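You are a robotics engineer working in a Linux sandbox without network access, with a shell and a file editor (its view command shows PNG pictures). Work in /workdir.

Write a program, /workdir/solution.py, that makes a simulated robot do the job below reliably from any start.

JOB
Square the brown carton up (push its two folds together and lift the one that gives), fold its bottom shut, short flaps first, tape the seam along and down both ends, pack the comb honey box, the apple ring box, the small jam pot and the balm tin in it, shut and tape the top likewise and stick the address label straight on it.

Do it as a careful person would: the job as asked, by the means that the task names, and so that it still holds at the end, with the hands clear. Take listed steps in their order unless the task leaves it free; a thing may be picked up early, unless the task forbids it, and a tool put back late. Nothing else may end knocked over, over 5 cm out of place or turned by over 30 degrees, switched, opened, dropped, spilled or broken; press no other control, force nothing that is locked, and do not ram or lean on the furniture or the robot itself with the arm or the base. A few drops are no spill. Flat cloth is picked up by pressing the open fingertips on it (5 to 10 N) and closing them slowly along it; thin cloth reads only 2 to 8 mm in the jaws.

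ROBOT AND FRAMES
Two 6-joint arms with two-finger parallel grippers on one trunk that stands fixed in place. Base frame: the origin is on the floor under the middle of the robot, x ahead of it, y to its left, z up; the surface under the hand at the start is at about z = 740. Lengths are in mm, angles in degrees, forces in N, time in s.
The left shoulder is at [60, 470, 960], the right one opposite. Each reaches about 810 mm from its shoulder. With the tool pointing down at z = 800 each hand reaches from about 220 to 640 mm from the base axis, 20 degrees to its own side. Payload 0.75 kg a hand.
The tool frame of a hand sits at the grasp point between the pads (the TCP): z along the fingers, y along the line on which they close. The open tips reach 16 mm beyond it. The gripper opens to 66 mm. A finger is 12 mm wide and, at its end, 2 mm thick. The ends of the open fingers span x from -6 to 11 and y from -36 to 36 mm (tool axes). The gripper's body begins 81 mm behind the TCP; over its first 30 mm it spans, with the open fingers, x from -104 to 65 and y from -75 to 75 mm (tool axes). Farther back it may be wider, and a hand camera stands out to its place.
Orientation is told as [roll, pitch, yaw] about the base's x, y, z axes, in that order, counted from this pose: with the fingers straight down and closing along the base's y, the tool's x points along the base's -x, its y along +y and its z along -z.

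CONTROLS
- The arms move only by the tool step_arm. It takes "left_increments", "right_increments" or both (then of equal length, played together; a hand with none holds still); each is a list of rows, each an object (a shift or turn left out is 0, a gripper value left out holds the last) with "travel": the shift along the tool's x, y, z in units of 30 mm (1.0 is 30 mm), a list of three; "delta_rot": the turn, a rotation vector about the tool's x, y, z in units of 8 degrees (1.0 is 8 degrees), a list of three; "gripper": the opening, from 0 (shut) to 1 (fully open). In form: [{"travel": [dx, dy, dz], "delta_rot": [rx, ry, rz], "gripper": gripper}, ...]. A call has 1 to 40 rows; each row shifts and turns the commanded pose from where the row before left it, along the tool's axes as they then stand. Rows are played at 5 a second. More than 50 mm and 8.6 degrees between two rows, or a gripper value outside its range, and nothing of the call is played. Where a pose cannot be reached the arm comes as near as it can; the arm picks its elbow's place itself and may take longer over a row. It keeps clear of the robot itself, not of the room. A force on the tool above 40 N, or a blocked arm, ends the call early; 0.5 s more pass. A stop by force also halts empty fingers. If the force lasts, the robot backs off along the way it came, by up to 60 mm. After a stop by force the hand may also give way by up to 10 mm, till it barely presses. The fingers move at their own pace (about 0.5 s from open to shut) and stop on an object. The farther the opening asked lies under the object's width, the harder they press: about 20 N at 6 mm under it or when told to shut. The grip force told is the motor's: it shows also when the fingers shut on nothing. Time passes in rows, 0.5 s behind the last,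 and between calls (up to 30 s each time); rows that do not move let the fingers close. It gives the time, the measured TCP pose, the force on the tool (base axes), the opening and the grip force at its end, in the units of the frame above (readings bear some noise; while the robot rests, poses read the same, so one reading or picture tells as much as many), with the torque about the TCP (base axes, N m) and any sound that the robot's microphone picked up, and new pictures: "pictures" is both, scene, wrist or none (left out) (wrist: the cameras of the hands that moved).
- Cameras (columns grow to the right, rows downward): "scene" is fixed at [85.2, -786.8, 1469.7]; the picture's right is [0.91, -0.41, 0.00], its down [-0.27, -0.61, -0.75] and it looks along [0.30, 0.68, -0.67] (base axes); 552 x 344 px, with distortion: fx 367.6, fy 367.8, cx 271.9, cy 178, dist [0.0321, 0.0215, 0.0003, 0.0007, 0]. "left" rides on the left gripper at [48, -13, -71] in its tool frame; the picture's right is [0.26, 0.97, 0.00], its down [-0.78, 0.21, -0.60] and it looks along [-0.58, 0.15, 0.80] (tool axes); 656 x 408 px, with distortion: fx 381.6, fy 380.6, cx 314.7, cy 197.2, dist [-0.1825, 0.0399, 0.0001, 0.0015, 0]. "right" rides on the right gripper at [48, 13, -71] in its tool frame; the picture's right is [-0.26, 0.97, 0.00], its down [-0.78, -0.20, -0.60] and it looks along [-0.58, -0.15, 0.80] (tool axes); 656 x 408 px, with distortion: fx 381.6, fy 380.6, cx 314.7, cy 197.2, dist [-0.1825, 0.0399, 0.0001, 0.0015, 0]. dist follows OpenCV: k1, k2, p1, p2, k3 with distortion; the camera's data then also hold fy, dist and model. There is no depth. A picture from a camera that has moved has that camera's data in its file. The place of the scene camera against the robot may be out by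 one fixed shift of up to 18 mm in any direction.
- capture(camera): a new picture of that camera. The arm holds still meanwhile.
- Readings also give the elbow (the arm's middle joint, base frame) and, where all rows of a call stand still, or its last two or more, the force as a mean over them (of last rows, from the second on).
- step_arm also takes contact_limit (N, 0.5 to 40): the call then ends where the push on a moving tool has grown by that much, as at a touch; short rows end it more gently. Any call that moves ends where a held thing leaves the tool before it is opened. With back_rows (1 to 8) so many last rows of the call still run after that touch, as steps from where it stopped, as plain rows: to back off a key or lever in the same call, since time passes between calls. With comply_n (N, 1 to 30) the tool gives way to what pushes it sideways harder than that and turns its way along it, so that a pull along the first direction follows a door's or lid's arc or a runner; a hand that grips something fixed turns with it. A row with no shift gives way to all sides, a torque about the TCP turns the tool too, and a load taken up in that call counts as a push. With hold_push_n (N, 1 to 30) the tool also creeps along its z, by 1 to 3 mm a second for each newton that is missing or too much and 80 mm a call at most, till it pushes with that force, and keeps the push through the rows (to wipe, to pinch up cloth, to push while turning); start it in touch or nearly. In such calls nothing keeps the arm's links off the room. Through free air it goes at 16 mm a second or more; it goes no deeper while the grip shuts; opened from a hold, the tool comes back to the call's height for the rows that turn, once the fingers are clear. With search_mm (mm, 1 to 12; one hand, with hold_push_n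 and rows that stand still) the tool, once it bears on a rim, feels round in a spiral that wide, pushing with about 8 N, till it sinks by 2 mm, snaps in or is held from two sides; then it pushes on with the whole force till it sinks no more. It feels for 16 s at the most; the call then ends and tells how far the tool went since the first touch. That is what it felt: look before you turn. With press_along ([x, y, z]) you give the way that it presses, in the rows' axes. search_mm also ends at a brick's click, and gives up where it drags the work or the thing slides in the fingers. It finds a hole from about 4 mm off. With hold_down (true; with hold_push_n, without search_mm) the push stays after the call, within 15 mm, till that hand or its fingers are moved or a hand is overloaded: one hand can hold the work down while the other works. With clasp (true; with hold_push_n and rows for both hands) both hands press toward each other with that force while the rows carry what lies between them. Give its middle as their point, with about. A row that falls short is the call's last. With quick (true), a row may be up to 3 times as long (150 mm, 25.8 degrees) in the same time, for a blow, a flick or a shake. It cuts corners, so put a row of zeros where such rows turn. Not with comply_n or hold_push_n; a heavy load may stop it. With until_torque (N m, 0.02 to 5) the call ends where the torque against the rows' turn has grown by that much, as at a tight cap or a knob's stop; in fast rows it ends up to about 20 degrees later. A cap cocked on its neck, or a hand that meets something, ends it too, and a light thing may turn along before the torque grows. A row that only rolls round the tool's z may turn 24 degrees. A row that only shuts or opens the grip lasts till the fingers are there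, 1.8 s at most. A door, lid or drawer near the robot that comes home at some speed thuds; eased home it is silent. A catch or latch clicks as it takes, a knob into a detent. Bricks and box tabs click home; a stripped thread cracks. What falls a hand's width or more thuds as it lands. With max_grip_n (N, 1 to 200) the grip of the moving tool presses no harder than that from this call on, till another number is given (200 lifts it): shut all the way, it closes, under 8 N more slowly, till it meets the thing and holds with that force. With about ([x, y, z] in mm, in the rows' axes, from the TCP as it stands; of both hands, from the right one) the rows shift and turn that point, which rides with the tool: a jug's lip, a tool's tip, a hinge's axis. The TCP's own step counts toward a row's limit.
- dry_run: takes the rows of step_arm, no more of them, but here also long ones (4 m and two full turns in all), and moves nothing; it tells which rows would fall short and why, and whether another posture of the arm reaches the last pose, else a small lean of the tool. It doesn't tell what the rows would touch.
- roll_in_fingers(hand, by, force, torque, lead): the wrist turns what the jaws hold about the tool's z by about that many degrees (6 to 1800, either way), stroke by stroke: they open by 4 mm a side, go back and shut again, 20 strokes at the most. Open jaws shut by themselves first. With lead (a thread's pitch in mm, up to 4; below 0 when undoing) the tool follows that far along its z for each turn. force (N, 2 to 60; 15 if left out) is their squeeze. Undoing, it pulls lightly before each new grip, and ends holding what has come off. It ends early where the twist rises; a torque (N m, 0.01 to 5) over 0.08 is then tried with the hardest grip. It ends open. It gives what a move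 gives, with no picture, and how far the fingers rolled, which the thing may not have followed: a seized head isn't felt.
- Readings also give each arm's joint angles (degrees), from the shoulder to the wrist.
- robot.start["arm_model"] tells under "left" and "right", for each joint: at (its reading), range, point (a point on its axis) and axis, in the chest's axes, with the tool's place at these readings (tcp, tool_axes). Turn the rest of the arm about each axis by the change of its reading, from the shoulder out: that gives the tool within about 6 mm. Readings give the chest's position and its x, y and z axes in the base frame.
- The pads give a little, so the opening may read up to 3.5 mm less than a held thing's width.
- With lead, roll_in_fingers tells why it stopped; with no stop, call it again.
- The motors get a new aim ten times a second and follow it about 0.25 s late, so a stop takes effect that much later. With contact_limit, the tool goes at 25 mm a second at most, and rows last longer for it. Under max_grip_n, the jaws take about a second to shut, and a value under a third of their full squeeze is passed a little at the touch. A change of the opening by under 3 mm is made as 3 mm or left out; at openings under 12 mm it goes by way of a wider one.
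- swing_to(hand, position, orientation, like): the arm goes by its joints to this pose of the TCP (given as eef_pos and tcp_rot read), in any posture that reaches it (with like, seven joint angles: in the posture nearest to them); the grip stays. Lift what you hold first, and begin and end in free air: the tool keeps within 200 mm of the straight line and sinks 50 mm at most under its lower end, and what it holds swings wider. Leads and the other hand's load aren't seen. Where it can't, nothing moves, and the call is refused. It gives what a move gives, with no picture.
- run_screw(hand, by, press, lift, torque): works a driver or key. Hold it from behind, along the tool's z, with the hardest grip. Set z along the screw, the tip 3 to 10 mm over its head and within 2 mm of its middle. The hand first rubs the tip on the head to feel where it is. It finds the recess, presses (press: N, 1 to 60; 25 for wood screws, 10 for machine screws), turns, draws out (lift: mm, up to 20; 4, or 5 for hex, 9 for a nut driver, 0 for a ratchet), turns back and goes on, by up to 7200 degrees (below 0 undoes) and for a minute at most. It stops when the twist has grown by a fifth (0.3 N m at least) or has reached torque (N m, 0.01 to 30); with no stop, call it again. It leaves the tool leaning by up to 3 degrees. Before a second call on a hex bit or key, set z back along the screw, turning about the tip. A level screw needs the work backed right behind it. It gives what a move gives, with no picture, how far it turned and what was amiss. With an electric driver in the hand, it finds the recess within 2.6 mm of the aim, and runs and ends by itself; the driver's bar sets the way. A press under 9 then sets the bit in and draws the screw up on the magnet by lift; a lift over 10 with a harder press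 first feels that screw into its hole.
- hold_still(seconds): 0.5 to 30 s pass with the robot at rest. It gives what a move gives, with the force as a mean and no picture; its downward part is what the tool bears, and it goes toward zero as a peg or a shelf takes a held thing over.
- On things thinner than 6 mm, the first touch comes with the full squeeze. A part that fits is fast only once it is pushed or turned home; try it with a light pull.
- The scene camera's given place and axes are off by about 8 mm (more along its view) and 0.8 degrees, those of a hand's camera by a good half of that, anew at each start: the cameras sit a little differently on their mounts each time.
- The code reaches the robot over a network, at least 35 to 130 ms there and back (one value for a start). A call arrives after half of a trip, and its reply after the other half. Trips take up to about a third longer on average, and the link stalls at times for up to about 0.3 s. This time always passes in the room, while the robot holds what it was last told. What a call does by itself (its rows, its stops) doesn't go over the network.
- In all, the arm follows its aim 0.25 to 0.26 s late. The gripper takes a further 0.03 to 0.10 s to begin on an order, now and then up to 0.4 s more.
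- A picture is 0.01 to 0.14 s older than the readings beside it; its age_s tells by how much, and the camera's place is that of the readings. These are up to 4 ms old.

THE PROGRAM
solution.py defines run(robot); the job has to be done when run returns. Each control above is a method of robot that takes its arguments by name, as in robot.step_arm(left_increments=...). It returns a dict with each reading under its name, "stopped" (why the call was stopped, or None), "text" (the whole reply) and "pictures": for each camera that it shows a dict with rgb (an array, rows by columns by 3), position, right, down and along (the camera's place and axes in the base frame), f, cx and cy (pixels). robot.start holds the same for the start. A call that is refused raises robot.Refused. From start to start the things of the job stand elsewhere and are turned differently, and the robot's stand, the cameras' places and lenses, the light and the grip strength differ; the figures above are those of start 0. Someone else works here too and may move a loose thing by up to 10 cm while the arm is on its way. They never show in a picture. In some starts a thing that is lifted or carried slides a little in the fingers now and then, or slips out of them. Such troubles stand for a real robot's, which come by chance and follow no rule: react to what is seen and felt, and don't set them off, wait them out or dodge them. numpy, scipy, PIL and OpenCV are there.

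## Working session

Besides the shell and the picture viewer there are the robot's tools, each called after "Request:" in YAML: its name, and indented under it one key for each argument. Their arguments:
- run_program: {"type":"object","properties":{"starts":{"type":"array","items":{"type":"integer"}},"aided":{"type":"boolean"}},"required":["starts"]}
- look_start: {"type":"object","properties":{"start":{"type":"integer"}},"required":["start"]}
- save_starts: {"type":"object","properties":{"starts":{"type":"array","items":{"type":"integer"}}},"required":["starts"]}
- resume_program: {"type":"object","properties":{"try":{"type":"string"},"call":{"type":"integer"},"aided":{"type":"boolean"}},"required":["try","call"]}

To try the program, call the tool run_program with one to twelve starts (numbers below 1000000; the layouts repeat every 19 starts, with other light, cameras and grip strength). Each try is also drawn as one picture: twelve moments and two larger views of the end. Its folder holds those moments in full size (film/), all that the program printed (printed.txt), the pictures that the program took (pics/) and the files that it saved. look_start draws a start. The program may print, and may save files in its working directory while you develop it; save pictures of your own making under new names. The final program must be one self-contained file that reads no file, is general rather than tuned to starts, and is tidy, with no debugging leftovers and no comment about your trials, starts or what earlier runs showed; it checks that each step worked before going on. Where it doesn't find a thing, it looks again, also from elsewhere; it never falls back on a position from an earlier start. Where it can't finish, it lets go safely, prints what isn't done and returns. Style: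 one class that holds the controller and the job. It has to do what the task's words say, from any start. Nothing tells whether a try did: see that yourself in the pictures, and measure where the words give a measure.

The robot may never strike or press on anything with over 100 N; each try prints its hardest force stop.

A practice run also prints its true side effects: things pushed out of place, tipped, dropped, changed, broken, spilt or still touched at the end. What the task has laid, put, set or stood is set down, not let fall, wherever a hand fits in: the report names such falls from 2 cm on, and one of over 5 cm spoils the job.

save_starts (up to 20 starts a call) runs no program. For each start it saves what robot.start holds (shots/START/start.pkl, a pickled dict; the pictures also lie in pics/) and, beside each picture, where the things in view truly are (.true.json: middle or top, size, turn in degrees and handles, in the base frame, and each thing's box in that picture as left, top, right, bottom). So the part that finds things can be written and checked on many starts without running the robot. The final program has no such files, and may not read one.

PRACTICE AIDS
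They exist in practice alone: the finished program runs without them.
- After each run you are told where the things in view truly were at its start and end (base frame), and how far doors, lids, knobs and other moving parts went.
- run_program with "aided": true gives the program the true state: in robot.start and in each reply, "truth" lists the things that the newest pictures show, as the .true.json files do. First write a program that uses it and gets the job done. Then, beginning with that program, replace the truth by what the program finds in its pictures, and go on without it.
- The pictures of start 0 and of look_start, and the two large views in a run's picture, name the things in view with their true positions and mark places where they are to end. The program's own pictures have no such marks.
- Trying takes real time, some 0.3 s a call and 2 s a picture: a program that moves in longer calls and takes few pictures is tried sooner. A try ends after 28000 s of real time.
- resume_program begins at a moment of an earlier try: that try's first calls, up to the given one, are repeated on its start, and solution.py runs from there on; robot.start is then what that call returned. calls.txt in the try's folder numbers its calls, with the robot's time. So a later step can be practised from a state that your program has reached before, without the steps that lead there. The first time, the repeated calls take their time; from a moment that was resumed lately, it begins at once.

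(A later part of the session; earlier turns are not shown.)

```bash
cd /workdir; cat src/e_survey.py src/f_open.py src/g_stand.py
```

```text
    # ---------------------------------------------------------------- finding things

    def survey(self):
        """Look at the table from many sides. Gives the shots."""
        shots = []
        for index, (left, right) in enumerate(zip(SURVEY['left'], SURVEY['right'])):
            scene = index in (1, 7)
            self.move_joints(left, right, opening=OPEN, rest=2, pictures='both' if scene else 'wrist')
            shots += [self.shot(name) for name in HANDS + ('scene',) * scene]
        return shots

    def surface(self, shots, colour, corner, down, across, size):
        """A flat grid's share of a colour, blended from the shots that face it best; nan where none sees it."""
        total, weights, normal = 0., 0., unit(np.cross(down, across))
        for shot in shots:
            height = (shot.eye - corner) @ normal
            if height > 20:
                weight = shot.seen * np.maximum(shot.rays @ (-normal @ shot.axes).astype(np.float32), 0) ** 6 * np.float32(300 / height) ** 2
                lens = np.array([[shot.focal, 0, shot.middle[0]], [0, shot.focal, shot.middle[1]], [0, 0, 1]])
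                warp = lens @ shot.axes.T @ np.column_stack([across, down, corner - shot.eye])
                part, share = (cv2.warpPerspective(image, warp, size[::-1], flags=cv2.INTER_LINEAR | cv2.WARP_INVERSE_MAP)
                               for image in (weight * self.colour(shot, colour), weight))
                total, weights = total + part, weights + share
        return np.where(weights > 1e-3, total / np.maximum(weights, 1e-3), np.full(size, np.nan, np.float32))

    def match(self, shots, zones, middle, reach, yaws, step):
        """Where a pattern fits best, seen from above: a score from 0 to 1, and x, y and yaw.

        Each zone of the pattern has a height, a colour, a box that it fills and a box that it leaves out.
        """
        half = int(max(np.hypot(*(np.abs(zone[2][:2]) + zone[2][2:4])) for zone in zones) / step) + 1
        xs, ys = (centre + step * np.arange(-int(far / step) - half, int(far / step) + half + 1) for centre, far in zip(middle, reach))
        views = [np.nan_to_num(self.surface(shots, colour, vec(xs[0], ys[0], TABLE + height), step * X, step * Y, (len(xs), len(ys))), nan=.25)
                 for height, colour, _, _ in zones]
        cells = np.stack(np.meshgrid(*[np.arange(-half, half + 1.) * step] * 2, indexing='ij'), axis=-1)
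        best = -1., None
        for yaw in yaws:
            local, score = cells @ turn(Z, yaw)[:2, :2], 1.
            for view, (_, _, fills, spares) in zip(views, zones):
                mask = ramp(beyond(local, *fills), step / 2, -step / 2) * (ramp(beyond(local, *spares), -step / 2, step / 2) if spares else 1)
                score = score * np.maximum(cv2.matchTemplate(view, (mask / mask.sum()).astype(np.float32), cv2.TM_CCORR), .01)
            i, j = np.unravel_index(score.argmax(), score.shape)
            if score[i, j] > best[0]:
                best = float(score[i, j]), vec(xs[half + i], ys[half + j], yaw)
        return best[0] ** (1 / len(zones)), best[1]

    def find(self, name, shots, near=None):
        """The place (x, y, yaw) of a thing, anywhere on the table or near where it was last; None if it isn't seen."""
        zones, yaws = PATTERNS[name]
        middle, reach = ((480, -200), (300, 680)) if near is None else (near[:2], (125, 125))
        _, place = self.match(shots, zones, middle, reach, range(*yaws, 8), 3.)
        score, place = self.match(shots, zones, place[:2], (9, 9), place[2] + np.arange(-7, 7.1), 1.)
        self.score = score
        return place if score > .5 else None

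    def find_table(self, shots):
        """The outline of the table's top."""
        share = self.surface(shots, 'table', vec(100, -1000, TABLE), 5 * X, 5 * Y, (180, 320))
        patches = cv2.morphologyEx((np.nan_to_num(share) > .5).astype(np.uint8), cv2.MORPH_OPEN, np.ones((7, 7)))
        return cv2.convexHull((np.argwhere(patches) * 5 + (100, -1000)).astype(np.float32))

    def on_table(self, place):
        """How far a place is from the table's edge; below zero beyond it."""
        return cv2.pointPolygonTest(self.table, (float(place[0]), float(place[1])), True)

    @staticmethod
    def solids(name, place):
        """The boxes that a thing fills at a place."""
        if name in GOODS:
            length, width, height = GOODS[name]
            parts = [block((-length / 2, length / 2), (-width / 2, width / 2), (0, height))]
        elif name == 'tape gun':
            parts = [block((-17, 93), (-48, 63), (0, 60)), block((93, 154), (-63, 5), (0, 58)), block((-154, -17), (-30, -4), (0, 49))]
        elif name == 'label feeder':
            parts = [block((-33, 86), (-61, 61), (0, 76))]
        else:
            parts = [vec(107, 0, 132) + block((-20, 0), (-215, 215), (-160, 165)) @ turn(Y, 33).T]
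        return [vec(*place[:2], TABLE) + part @ turn(Z, place[2]).T for part in parts]

    def note(self, name, place):
        self.places[name] = vec(*place)
        self.things[name] = self.solids(name, place)

    def view(self, hand, target, heading, elevation, distance):
        """Take a hand's camera to where it sees a target from about this side and height. Gives its shots: one, or none."""
        here, partner, options = self.goal[hand] + self.offset[hand], HANDS[hand == 'left'], []
        other, obstacles = self.arm_balls(partner, self.goal[partner] + self.offset[partner], self.opening(partner)), self.obstacles()
        for swing, rise, far, roll in itertools.product((0, 25, -25, 50, -50), (0, 12, -12, 25), (1, .8, 1.2), range(0, 360, 30)):
            looking = turn(Z, heading + swing) @ turn(Y, -elevation - rise) @ frame(-X, x=Y)
            axes = looking @ turn(Z, roll) @ turn(X, -8) @ self.mount[hand][1].T
            q = inverse(hand, target - looking[:, 2] * distance * far - axes @ self.mount[hand][0], axes)
            if joint_margin(q) > 10:
                options.append((abs(swing) + 1.5 * abs(rise) + 90 * abs(far - 1) + .2 * np.abs((q - here) * JOINT_WEIGHT).sum(), tuple(q)))
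        roomy = (q for _, q in sorted(options) if self.room(vec(*q), self.arm_balls(hand, q, OPEN), obstacles, other) > 18)
        for q in itertools.islice(roomy, 4):
            try:
                self.travel(hand, *forward(hand, q), None if self.load[hand] else OPEN, rest=2, pictures='wrist')
                return [self.shot(hand)]
            except RuntimeError:
                continue
        return []

    def view_from_above(self, spot, heading=180):
        """A steep look at a spot on the table, with the free hand on its side."""
        hand = min(HANDS, key=lambda hand: np.linalg.norm(shoulder(hand)[:2] - spot[:2]) + 2000 * bool(self.load[hand]))
        return self.view(hand, vec(*spot[:2], TABLE + 40), heading, 68, 320)

    def search(self, name, shots=()):
        """Find and note a thing: in the given shots, else in new ones of its last place, else all over the table."""
        last, shots = self.places.get(name), list(shots)
        place = self.find(name, shots, last) if shots else None
        for heading in () if last is None else (180, 90, -90):
            if place is None:
                shots += self.view_from_above(last, heading)
                place = self.find(name, shots[-1:], last) if heading == 180 else self.find(name, shots, last)
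        for spot in itertools.product((350, 560), (300, 50, -200, -450, -700)):
            if place is None:
                place = self.find(name, self.view_from_above(spot) + self.look('scene'))
        if place is None:
            raise RuntimeError(f'the {name} is nowhere to be seen')
        if name in GOODS and last is not None:
            place[2] = last[2] + (wrap(place[2] - last[2], 180) if GOODS[name][0] > GOODS[name][1] else 0)
        self.note(name, place)

    def still_there(self, name, hand):
        """Look at a thing just before taking it. False if it isn't where the hand was going."""
        last = self.places[name]
        place = self.find(name, self.look(hand), last)
        if place is None or np.linalg.norm(place[:2] - last[:2]) > 10:
            self.shift(hand, 60 * Z)
            self.search(name)
            return False
        self.search(name, [self.shot(hand)])
        return abs(wrap(self.places[name][2] - last[2])) < 8

    # ---------------------------------------------------------------- keeping track of the carton

    def note_carton(self, middle, axes, square, flaps):
        self.carton = SimpleNamespace(middle=middle, axes=axes, square=square, flaps=np.array(flaps, float))
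        self.things['carton'] = self.carton_solids(middle, axes, square, self.carton.flaps)

    def note_flaps(self, front, right, back, left):
        carton = self.carton
        self.note_carton(carton.middle, carton.axes, carton.square, [(front, right, back, left), carton.flaps[1]])

    def note_lying(self, x, y, yaw, square):
        middle = vec(x, y, TABLE + 3.5) + turn(Z, yaw) @ vec(cos(square), 0, sin(square)) * WIDTH / 2
        self.note_carton(middle, turn(Z, yaw), square, np.zeros((2, 4)))

    def carton_yaw(self):
        return np.degrees(np.arctan2(self.carton.axes[1, 0], self.carton.axes[0, 0]))

    def rough_shift(self, shots):
        """The shift and turn of the noted carton that put the most of it on card and the least on the bare table."""
        middle, spots = self.carton.middle, np.vstack(self.things['carton']).reshape(-1, 8, 3)
        spots = np.vstack([.9 * spots + .1 * spots.mean(axis=1, keepdims=True), (spots + spots[:, [2, 3, 6, 7, 0, 1, 4, 5]]) / 2]).reshape(-1, 3)
        shifts = np.array(list(itertools.product(range(-120, 121, 12), range(-120, 121, 12), [0])))
        votes = [cv2.GaussianBlur(((card - 1.5 * table) * shot.seen).astype(np.float32), (0, 0), 3)
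                 for shot in shots for card, table, _ in [self.card_on_table(shot)]]
        best = -np.inf, None
        for spin in range(-30, 31, 6):
            points = middle + (spots - middle) @ turn(Z, spin).T + shifts[:, None]
            score = sum(self.sample(vote, self.project(shot, points)).mean(axis=1) for shot, vote in zip(shots, votes))
            score = score - np.linalg.norm(shifts, axis=1) / 900 - abs(spin) / 300
            best = max(best, (score.max(), (*shifts[score.argmax(), :2], spin)), key=lambda option: option[0])
        return vec(*best[1])

    def fit_carton(self, shots):
        """Fit the noted carton to the shots. Gives the share of its outline that agrees with them."""
        old, lying = self.carton, self.carton.axes[2, 2] > .5

        def build(numbers):
            middle = vec(*numbers[:2], TABLE + 3.5 + WIDTH / 2 * sin(numbers[3]) if lying else old.middle[2])
            self.note_carton(middle, turn(Z, numbers[2]) @ old.axes, numbers[3], numbers[4:].reshape(2, 4))
            return self.things['carton']

        loose = np.where(old.flaps > 80, .5, [[14], [5]]).ravel()
        start = np.r_[old.middle[:2], 0, old.square, old.flaps.ravel()]
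        build(start)
        starts = start, start + np.r_[self.rough_shift(shots), np.zeros(9)]
        numbers, agree, in_view = max((self.fit(shots, build, start, np.r_[30, 30, 10, .5 if old.flaps.max() > 80 else 12, loose],
                                                self.card_on_table, (28, 18, 10, 5, 3)) for start in starts), key=lambda result: result[1])
        build(np.r_[numbers[:4], np.where(old.flaps.ravel() > 80, 90, numbers[4:])])
        self.quality = agree, in_view
        return agree / max(in_view, 100)

    def locate(self, *hands):
        """Look at the carton with the scene camera and these hands' cameras, and note how it stands."""
        shots, guess = [], self.carton
        for elevation in (52, 72):
            for hand in hands:
                shots += self.view(hand, guess.middle + 20 * Z, 105 if hand == 'left' else -105, elevation, 430)
            shots += self.look('scene', *(hand for hand in HANDS if hand not in hands))
            for square in [guess.square] + [3, 30, 65] * int(guess.flaps.max() < 40 and guess.axes[2, 2] > .5):
                self.note_carton(guess.middle, guess.axes, square, guess.flaps)
                if self.fit_carton(shots) > .55:
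                    return shots
            self.note_carton(**vars(guess))
        raise RuntimeError('the carton is not as it should be')

    # ---------------------------------------------------------------- opening the flat carton

    def open_carton(self, height, left_shift, right_shift):
        """Push the two folds together, the left one held down, and lift the right one over in an arc.

        The folds only give when the fingertips' edges bear on the creases themselves, so the table's height is felt first.
        """
        along, across = self.carton.axes.T[:2]
        (x, y, _), first = self.carton.middle - along * WIDTH / 2 * cos(self.carton.square), self.carton.square

        def at(side, out, up, lean=19.5):
            axes, shift = frame(along * side * sin(lean) - Z * cos(lean), x=along * side), left_shift if side > 0 else right_shift
            opening = 36 if abs(shift) > 70 else max(16, min(40, 88 - 2 * abs(shift)))
            return tip(vec(x, y, TABLE + up) + out * along + shift * across, axes, opening, (8, 0, 17))

        def arc(angle, gap=0):
            early = max(0, 1 - angle / 60)
            return (at(1, 6 * early - 118 - gap, 0),
                    at(-1, 120 + WIDTH * cos(angle) - 13 * early + gap, WIDTH * sin(angle) + felt + (1 + height) * early - 4 * (1 - early), 5 + 14.5 * early))

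        def edge(hand):
            position, axes = self.pose(hand)
            return position + axes @ vec(8, 0, 17)

        for hand, pose in zip(HANDS, (at(1, -130, 90), at(-1, 302, 90))):
            self.travel(hand, *pose)
        self.move(at(1, -130, 25), at(-1, 302, 25), rest=1)
        self.settle(*HANDS)
        self.move(at(1, -128, 0), at(-1, 302, -1), speed=30, rest=2)
        felt = 3.3 if self.rehearsal else np.clip(edge('right')[2] - TABLE, 0, 7)
        self.move(right=arc(first, 22)[1], speed=30, rest=1)
        self.settle('right', tolerance=.7)
        self.move(*arc(first), speed=20, rest=1)
        span = np.linalg.norm(edge('right') - edge('left'))
        self.move_both([arc(first + angle) for angle in (4, 10, 16, 23, 30)], speed=25, rest=1)
        self.probe(felt, span, np.linalg.norm(edge('right') - edge('left')))
        if self.rehearsal or span - np.linalg.norm(edge('right') - edge('left')) > 6:
            self.move_both([arc(angle) for angle in (45, 60, 75, 90, 100) if angle > first + 35], speed=40, rest=3)
            self.note_lying(x, y, self.carton_yaw(), 65)
        else:
            self.move_both([arc(first + 15), arc(first), arc(first, 12)], speed=40)
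        self.move((self.goal_pose('left')[0] + 30 * Z - 22 * along, None), (self.goal_pose('right')[0] + 50 * Z + 15 * along, None), speed=40)
        self.move((self.goal_pose('left')[0] + 130 * Z - 40 * along, None), (self.goal_pose('right')[0] + 60 * Z + 30 * along, None))

    def probe(self, *a):
        pass

    def open_up(self):
        shifts = 0, 20, -20, 35, -35
        for height in (0, 1.5, -1.5, .7, 3, -3):
            self.perform(self.open_carton, [height], shifts + (90, -90), shifts)
            self.locate(*HANDS)
            if self.carton.square > 48:
                return
        raise RuntimeError('the carton does not open')

    # ---------------------------------------------------------------- standing the carton up

    def deck(self, position, axes, opening=None):
        """A pose from the standing carton's frame: x to its right, y to its back, z up from the upper long creases."""
        turned = np.column_stack([self.carton.axes[:, 0], self.carton.axes[:, 2], Z])
        return self.carton.middle + 51 * Z + turned @ position, turned @ axes, opening

    def stand_up(self):
        """Take the lying carton by its upper near flap and stand it on its far end, still holding that flap."""
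        middle, axes, square = self.carton.middle, self.carton.axes, self.carton.square
        standing = turn(Z, WORK_YAW) @ turn(X, -90)
        slant = 85 * vec(cos(square), 0, sin(square))
        pinch = vec(0, -112, slant[2] + 2)
        foot = 53 if self.carton.flaps[1].min() > 80 else 136
        corners = np.vstack([block((-120, 120), (-136, foot), [0]) + side * (slant + 3 * Z) for side in (-1, 1)])
        end = vec(*WORK_PLACE, TABLE + foot) + standing @ (85 * Z - slant)

        def way(pitch, swing):
            grasp, tilted = frame(turn(Z, swing) @ Y, x=turn(Z, swing) @ X), axes @ turn(X, -pitch)
            poses = [(middle + axes @ pinch - back * (tilted @ grasp)[:, 2], tilted @ grasp, OPEN) for back in (70, 0)]
            for share in np.linspace(0, 1, 7):
                turned, centre = blend(tilted, standing, share), middle + (end - middle) * share
                centre[2] = TABLE + 25 * np.sqrt(share) - (corners @ turned.T)[:, 2].min()
                poses.append((centre + turned @ pinch, turned @ grasp, 0))
            return poses + [(end + standing @ pinch - 2 * Z, standing @ grasp, 0)]

        poses = max((way(pitch, swing) for pitch in (8, 15, 22, 30, 38) for swing in (0, 15, 30, -15)),
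                    key=lambda poses: min(10, self.leeway(None, poses, ['carton'])))
        self.travel('right', *poses[0])
        self.move(right=poses[1], speed=70)
        self.move(right=[(*poses[1][:2], 30), (*poses[2][:2], 16)], speed=60)
        self.grip('right', 0)
        self.move(right=poses[3:-1], speed=90, spin=25)
        self.move(right=poses[-1], speed=35, rest=2)
        self.note_carton(end, standing, square, self.carton.flaps)

    def square_up(self):
        """While the right hand holds the back, push the front past square so that it springs back to square."""
        middle, turned = vec(*WORK_PLACE, TABLE + 136), turn(Z, WORK_YAW)

        def push(square, off=0):
            return tip(middle + turned @ vec(-124 - 150 * cos(square) - off, 85 - 150 * sin(square), 14), pointing(-90, 25), 0)

        self.travel('left', *push(self.carton.square - 8, 25))
        self.move([push(square) for square in (80, 95, 110, 125)], speed=70, rest=5)
        self.move([push(square) for square in (110, 95, 88)] + [push(88, 30)], speed=60)
        self.shift('left', vec(0, 60, 60))
        self.note_carton(middle, self.carton.axes, 90, self.carton.flaps)

    def misplaced(self, slack):
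        """How many times the slack, in mm and thirds of a degree, the standing carton is off its work place."""
        return max(np.linalg.norm(self.carton.middle[:2] - WORK_PLACE), 3 * abs(self.carton_yaw() - WORK_YAW)) / slack

    def straighten(self):
        """Slide the carton, which the right hand holds by a flap, onto its work place, and let go."""
        for _ in range(3):
            self.locate('left')
            if self.misplaced(7) < 1:
                break
            carton, (position, axes) = self.carton, self.goal_pose('right')
            middle, turned = vec(*WORK_PLACE, carton.middle[2]), turn(Z, WORK_YAW - self.carton_yaw())
            self.move(right=(middle + turned @ (position - carton.middle), turned @ axes), speed=30, spin=10, rest=2)
            self.note_carton(middle, turned @ carton.axes, carton.square, carton.flaps)
        self.grip('right', 40)
        self.move(right=self.at_flap(-12, 75, 40), speed=70)
        self.locate(*HANDS)

    def at_flap(self, tilt, up, opening):
        """The pose that pinches the standing carton's near flap from above."""
        return self.deck(vec(0, -87, 61 + up), frame(-Z, x=X) @ turn(Y, tilt), opening)

    def take_by_flap(self, tilt):
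        self.travel('right', *self.at_flap(tilt, 70, OPEN))
        self.move(right=self.at_flap(tilt, 0, OPEN), speed=70)
        self.grip('right', 0)

    def keep_in_place(self):
        """Bring the open carton back to its work place if it has strayed."""
        if self.misplaced(17) > 1:
            self.perform(self.take_by_flap, (0, 15, -15, 30, -30))
            self.straighten()
```

```bash
cd /workdir; cat src/h_flaps.py src/i_tape.py src/j_turn.py
```

```text
    # ---------------------------------------------------------------- shutting the flaps

    @staticmethod
    def on_flap(heading, angle, out, along=0.):
        """A spot on the outside of the upper flap that folds toward heading, out from its crease, in the deck's frame."""
        reach, height = (87, 0) if heading % 180 else (122, -4)
        return turn(Z, heading) @ vec(out * sin(angle) - 2 * cos(angle) - reach, along, out * cos(angle) + 2 * sin(angle) + height)

    def crease_short_flaps(self, left_skew, right_skew):
        """Fold both short flaps in by pressing on their edges, which hardly shoves the carton."""
        def both(angle, press):
            slope, overlap = (np.interp(angle, (20, 40, 55, 70, 100), row) for row in ((-16, 0, 15, 25, 33), (26, 24, 22, 20, 18)))
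            return [self.deck(*ski(self.on_flap(heading, angle, FLAP, askew) - press * Z, turn(Z, heading) @ turn(Y, slope) @ Z, heading + askew, 40, overlap))
                    for heading, askew in ((0, left_skew), (180, right_skew))]

        for hand, pose in zip(HANDS, both(0, -35)):
            self.travel(hand, *pose)
        self.move(*both(0, -6))
        self.move_both([both(angle, press) for angle, press in ((0, 7), (8, 9), (16, 9), (25, 9), (40, 9), (55, 8), (70, 7), (82, 6), (94, 6))], speed=45)
        self.move_both([both(angle, -4) for angle in (80, 65, 50)] + [both(50, -70)], speed=90)
        self.note_flaps(0, 47, 0, 47)

    def shut_flaps(self, left_skew, right_skew):
        """Hold both short flaps down, lever the front flap over them, fold the back flap, and keep the left hand on the seam."""
        def left(spot, press, pitch=42, opening=0, roll=0):
            return self.deck(*tip(spot - press * Z, pointing(left_skew, pitch, roll), opening, (8, 0, 17)))

        def corner(heading, angle, press, aside=0):
            roll = np.interp(angle, (16, 40, 55), (20, 8, 0))
            spot = self.on_flap(heading + 90, angle, FLAP, 117) - turn(Z, heading) @ vec(0, aside, press)
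            return self.deck(*ski(spot, turn(Z, heading) @ turn(X, roll) @ turn(Y, -5) @ Z, heading + (right_skew if heading else left_skew), 0, 58))

        def lever(spot, press, pitch=68, opening=OPEN):
            return self.deck(*tip(spot - press * Z, pointing(-90, pitch, 90), opening, (3, -opening / 2 - 1, 17)))

        def shorts(angle, press):
            return left(self.on_flap(0, angle, np.interp(angle, (50, 90), (55, 40)), 35), press), lever(self.on_flap(180, angle, 62, 68), press)

        for hand, pose in zip(HANDS, shorts(45, -75)):
            self.travel(hand, *pose)
        self.move(*shorts(45, -5), speed=90)
        self.move_both([shorts(angle, press) for angle, press in ((60, 2), (75, 6), (90, 10))], speed=50)
        self.move(right=[lever(vec(60, -out, -2), 9, 68, opening) for out, opening in ((76, 56), (83, 46), (85, 38))], speed=25)
        self.move(right=[lever(vec(60, -85, -2), 9, pitch, opening) for pitch, opening in ((65, 30), (61, 22), (56, 14))], speed=25, spin=12)
        self.move(right=lever(vec(60, -85, -2), 9, 38, 14), spin=15)
        self.move([left(vec(-82, 35, 0), -75, 25), corner(0, 44, -25)], speed=90)
        self.move([corner(0, 44, -3), corner(0, 44, 12)], speed=40)
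        self.move(right=[lever(vec(60, -out, up), 0, pitch, 44) for out, up, pitch in ((70, 0, 40), (35, 22, 50), (-5, 55, 62), (-20, 95, 76))], speed=70)
        self.move([corner(0, 60, 14), corner(0, 75, 14), corner(0, 90, 14, 14)], speed=50)
        self.move(left(vec(-100, -50, 2), 22, 26, 0, 15), speed=50)
        self.note_flaps(90, 90, 0, 90)
        self.travel('right', *corner(180, 0, -35))
        self.move(right=corner(180, 0, -6))
        self.move(right=[corner(180, angle, 15) for angle in (0, 8, 16, 25, 35, 45)], speed=45)
        self.move(right=[corner(180, 60, 13), corner(180, 75, 11), corner(180, 90, 10, 6)], speed=45)
        self.move([left(vec(-90, -14, 2), 12, 30, 0, 22), left(vec(-80, 0, 2), 14, 30, 28, 22), left(vec(-80, 0, 2), 32, 30, 28)], speed=40)
        self.shift('right', 90 * Z)
        self.note_flaps(90, 90, 90, 90)

    # ---------------------------------------------------------------- taping

    def gun_grasp(self, place, up, opening, axes=GUN_GRIP[1]):
        """The pose that takes the lying gun by its handle; by default so slanted that the gun's weight rests the handle on the hand."""
        return vec(*place[:2], TABLE + 29 + up) + turn(Z, place[2]) @ GUN_GRIP[0], turn(Z, place[2]) @ axes, opening

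    def gun_room(self, place):
        """How well a place suits the gun between the seams: clear of the carton's work place, and easy to take it from."""
        own = self.things.pop('tape gun')
        corners = np.column_stack([np.vstack(self.solids('tape gun', place)), np.zeros(24)])
        room = min(self.leeway(right=[self.gun_grasp(place, up, 50) for up in (110, 50, -5)]), self.gap(corners, self.obstacles()) - 10,
                   (-560 - place[1]) / 2, self.on_table(place) - 70)
        self.things['tape gun'] = own
        return room

    def grip_gun(self, axes):
        """True if the right hand has closed on the gun's handle."""
        self.travel('right', *self.gun_grasp(self.places['tape gun'], 90, 50, axes))
        if not self.still_there('tape gun', 'right'):
            return False
        place = self.places['tape gun']
        self.move(right=self.gun_grasp(place, 50, 50, axes), rest=1)
        self.settle('right')
        self.move(right=self.gun_grasp(place, 0, 50, axes), speed=60)
        self.grip('right', 0)
        if not 17 < self.opening('right') < 28:
            self.release_gun(place, axes)
            return False
        self.gun_home = place if self.gun_home is None else self.gun_home
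        return True

    def release_gun(self, place, axes):
        self.move(right=self.gun_grasp(place, 0, 30, axes), speed=10)
        self.grip('right', 50)
        self.move(right=self.gun_grasp(place, 90, 50, axes), speed=80)
        self.note('tape gun', place)

    def slide_gun(self, place):
        """Slide the gun over the table to a place. True once it lies there."""
        if np.abs(self.places['tape gun'] - place).max() > 12 and self.grip_gun(TOOL_DOWN):
            self.move(right=self.gun_grasp(place, 1, 0, TOOL_DOWN), speed=45, spin=10, rest=1)
            self.release_gun(place, TOOL_DOWN)
            self.search('tape gun')
        return np.abs(self.places['tape gun'] - place).max() <= 12

    def lay_gun_ready(self):
        """True once the gun lies where it suits."""
        now = self.places['tape gun']
        if self.gun_room(now) < 7:
            places = [vec(*place) for place in itertools.product(range(380, 481, 25), (-610, -635, -660), (5, 15))]
            self.slide_gun(max(places, key=lambda place: min(16, self.gun_room(place)) - np.linalg.norm(place - now) / 50))
        return self.gun_room(self.places['tape gun']) > 3

    def take_gun(self):
        """True if the right hand has lifted the gun."""
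        if self.gun_room(self.places['tape gun']) < 1:
            self.lay_gun_ready()
        if not self.grip_gun(GUN_GRIP[1]):
            return False
        self.things.pop('tape gun')
        self.in_hand = GUN_GRIP
        self.load['right'] = [(*(vec(*ball[:3]) - GUN_GRIP[0]) @ GUN_GRIP[1], ball[3]) for ball in GUN_BALLS]
        self.move(right=self.gun_grasp(self.places['tape gun'], 110, 0), speed=80)
        return True

    def roller(self, along, up, lean, across=0):
        """The pose that holds the gun upright over the seam, with its handle leaning to the left and its roller at this spot."""
        axes = turn(Y, -lean) @ frame(-Y, x=-Z)
        return self.deck(vec(along, across, up) + axes @ (self.in_hand[0] - ROLLER), axes @ self.in_hand[1], 0)

    def put_gun_down(self):
        place = self.places['tape gun']
        self.travel('right', *self.gun_grasp(place, 90, 0))
        self.move(right=self.gun_grasp(place, 25, 0), rest=1)
        self.settle('right')
        self.move(right=self.gun_grasp(place, -5, 0), speed=30)
        self.in_hand, self.load['right'] = None, []
        self.release_gun(place, GUN_GRIP[1])

    def roll(self, *spots, **options):
        return self.move(right=[self.roller(*spot) for spot in spots], **options)

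    def start_tape(self, lean):
        """Roll the tape up the right wall and along the seam as far as the left hand, which holds the flaps."""
        self.travel('right', *self.roller(165, 45, lean + 12))
        self.roll((152, -31, lean), rest=1)
        self.settle('right')
        self.roll((110, -31, lean), (112, -6, lean), (110, -33, lean), speed=30)
        self.roll((113, -6, lean), speed=30)
        self.roll((140, -2, lean + 1), (138, 18, lean + 4), (124, 26, lean + 5), (110, 22, lean + 5), (110, 2, lean + 3), (0, 2, 15), speed=40)
        self.shift('left', 60 * Z)

    def holds(self):
        """The roomiest poses in which the left hand can press on the far long flap while the gun goes by.

        The jaws stay about level, since a fingertip that lies on its side digs into the card.
        """
        poses = [self.deck(*tip(vec(along, 68, 2), pointing(heading, pitch, flip + roll), 0, (3 + 5 * cos(flip), 0, 17))) for along in (-70, -45, -20, 5)
                 for heading in range(-70, 1, 10) for pitch in (20, 28, 36, 45) for flip in (0, 180) for roll in (0, -25, 25)]
        guns = [self.roller(*spot) for spot in ((-60, 2, 18), (-112, 4, 28), (-142, 18, 40), (-148, -34, 47))]
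        return sorted(poses, key=lambda pose: -self.leeway([(pose[0] + up * Z, *pose[1:]) for up in (35, -20)], guns, ['carton']))[:10]

    def end_tape(self, hold, lean):
        """With the left hand pressing the carton down, roll on and down the left wall, and part the tape by drawing the gun off."""
        self.travel('left', hold[0] + 35 * Z, *hold[1:])
        self.shift('left', -55 * Z, speed=40)
        self.roll((-60, 2, 18), (-112, 4, 28), (-122, 22, 34), (-142, 18, 40), (-150, -6, lean), speed=40)
        self.roll((-110, -6, lean), speed=30)
        self.roll((-110, -30, lean), speed=30)
        self.roll((-110, -2, lean), (-110, -30, lean), speed=30)
        self.roll((-148, -28, lean), (-148, -5, 42), (-142, 30, 32), (-110, 110, 15), speed=60)
        self.roll((80, 130, 15))
        self.shift('left', 70 * Z - 25 * hold[1][:, 2], speed=50)

    def close_end(self):
        """Shut the upper end of the standing carton and tape it."""
        skews = (-12, -17, -7, -22, -27, 7, 12, 17, 22), (0, 6, -6, 12, -12, 18, -18)
        self.keep_in_place()
        self.perform(self.crease_short_flaps, *skews)
        self.locate(*HANDS)
        self.perform(self.shut_flaps, *skews)
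        self.locate('right')
        self.insist(self.take_gun)
        self.perform(self.start_tape, (12, 16, 8, 4))
        self.perform(self.end_tape, self.holds(), (47, 44, 50))
        self.park('left')
        self.put_gun_down()
        self.locate(*HANDS)

    # ---------------------------------------------------------------- turning the carton over

    def plan_lay_down(self, place):
        """The roomiest way to clasp the end walls and lay the carton on its back: room, place and each hand's poses.

        The hands stay about square to the walls, since only the fingers' very ends grip card.
        """
        start, end, first_yaw = self.carton.middle, vec(*place, TABLE + 89), self.carton_yaw()

        def clasp(side, roll, hinge, near, angle, gap=-10, up=0):
            share = angle / 90
            turned = turn(Z, first_yaw + (LYING_YAW - first_yaw) * share) @ turn(X, -angle)
            middle = start + (end - start) * share + Z * (up + 50 * sin(2 * angle))
            return tip(middle + turned @ vec(side * (124 + gap), -near, 10), turned @ frame(-side * X, x=Z) @ turn(Z, roll) @ turn(Y, hinge), 56)

        def way(hand, *style):
            poses = ([clasp(*style, 0, 28), clasp(*style, 0, 8), clasp(*style, 0)] + [clasp(*style, angle, up=25) for angle in range(0, 91, 15)]
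                     + [clasp(*style, 90, up=2), clasp(*style, 90, 10), clasp(*style, 90, 30, 15)])
            return self.leeway(**{hand: poses}), poses

        carton = self.things.pop('carton')
        ways = [max((way(hand, side, roll, hinge, near) for roll in range(0, 360, 15) for hinge in (0, -5) for near in (42, 30)), key=lambda way: way[0])
                for hand, side in zip(HANDS, (-1, 1))]
        self.things['carton'] = carton
        return min(ways[0][0], ways[1][0]), end, ways[0][1], ways[1][1]

    def nudge(self, heading, pitch):
        """Turn the carton a little to face the robot, by a push on the left end of its near wall."""
        def at(out):
            return self.deck(*tip(vec(-105, -89 - out, -60), pointing(heading, pitch), 0))

        self.travel('left', *at(25))
        self.move([at(-22), at(25)], speed=30)

    def lay_down(self):
        """Lay the carton on its back, open end to the robot. False if it had to be turned first."""
        plans = []
        for place in LYING_PLACES:
            plans.append(self.plan_lay_down(place))
            if plans[-1][0] > 6:
                break
        room, end, left, right = max(plans, key=lambda plan: plan[0])
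        if room < 3 and self.carton_yaw() > -76:
            self.perform(self.nudge, (30, 20, 10, 40, 0), (45, 30, 60))
            self.locate(*HANDS)
            return False
        if room < -5:
            raise RuntimeError('there is no room to lay the carton down')
        self.travel('left', *left[0])
        self.travel('right', *right[0])
        self.move(left[1], right[1], speed=60, rest=1)
        self.settle(*HANDS)
        self.move(left[2], right[2], speed=25, rest=1)
        self.move(left[3:-3], right[3:-3], speed=70, spin=24)
        self.move(left[-3], right[-3], speed=30, rest=1)
        self.move(left[-2:], right[-2:], speed=40)
        self.note_carton(end, turn(Z, LYING_YAW), 90, [[0] * 4, [90] * 4])
        return True
```

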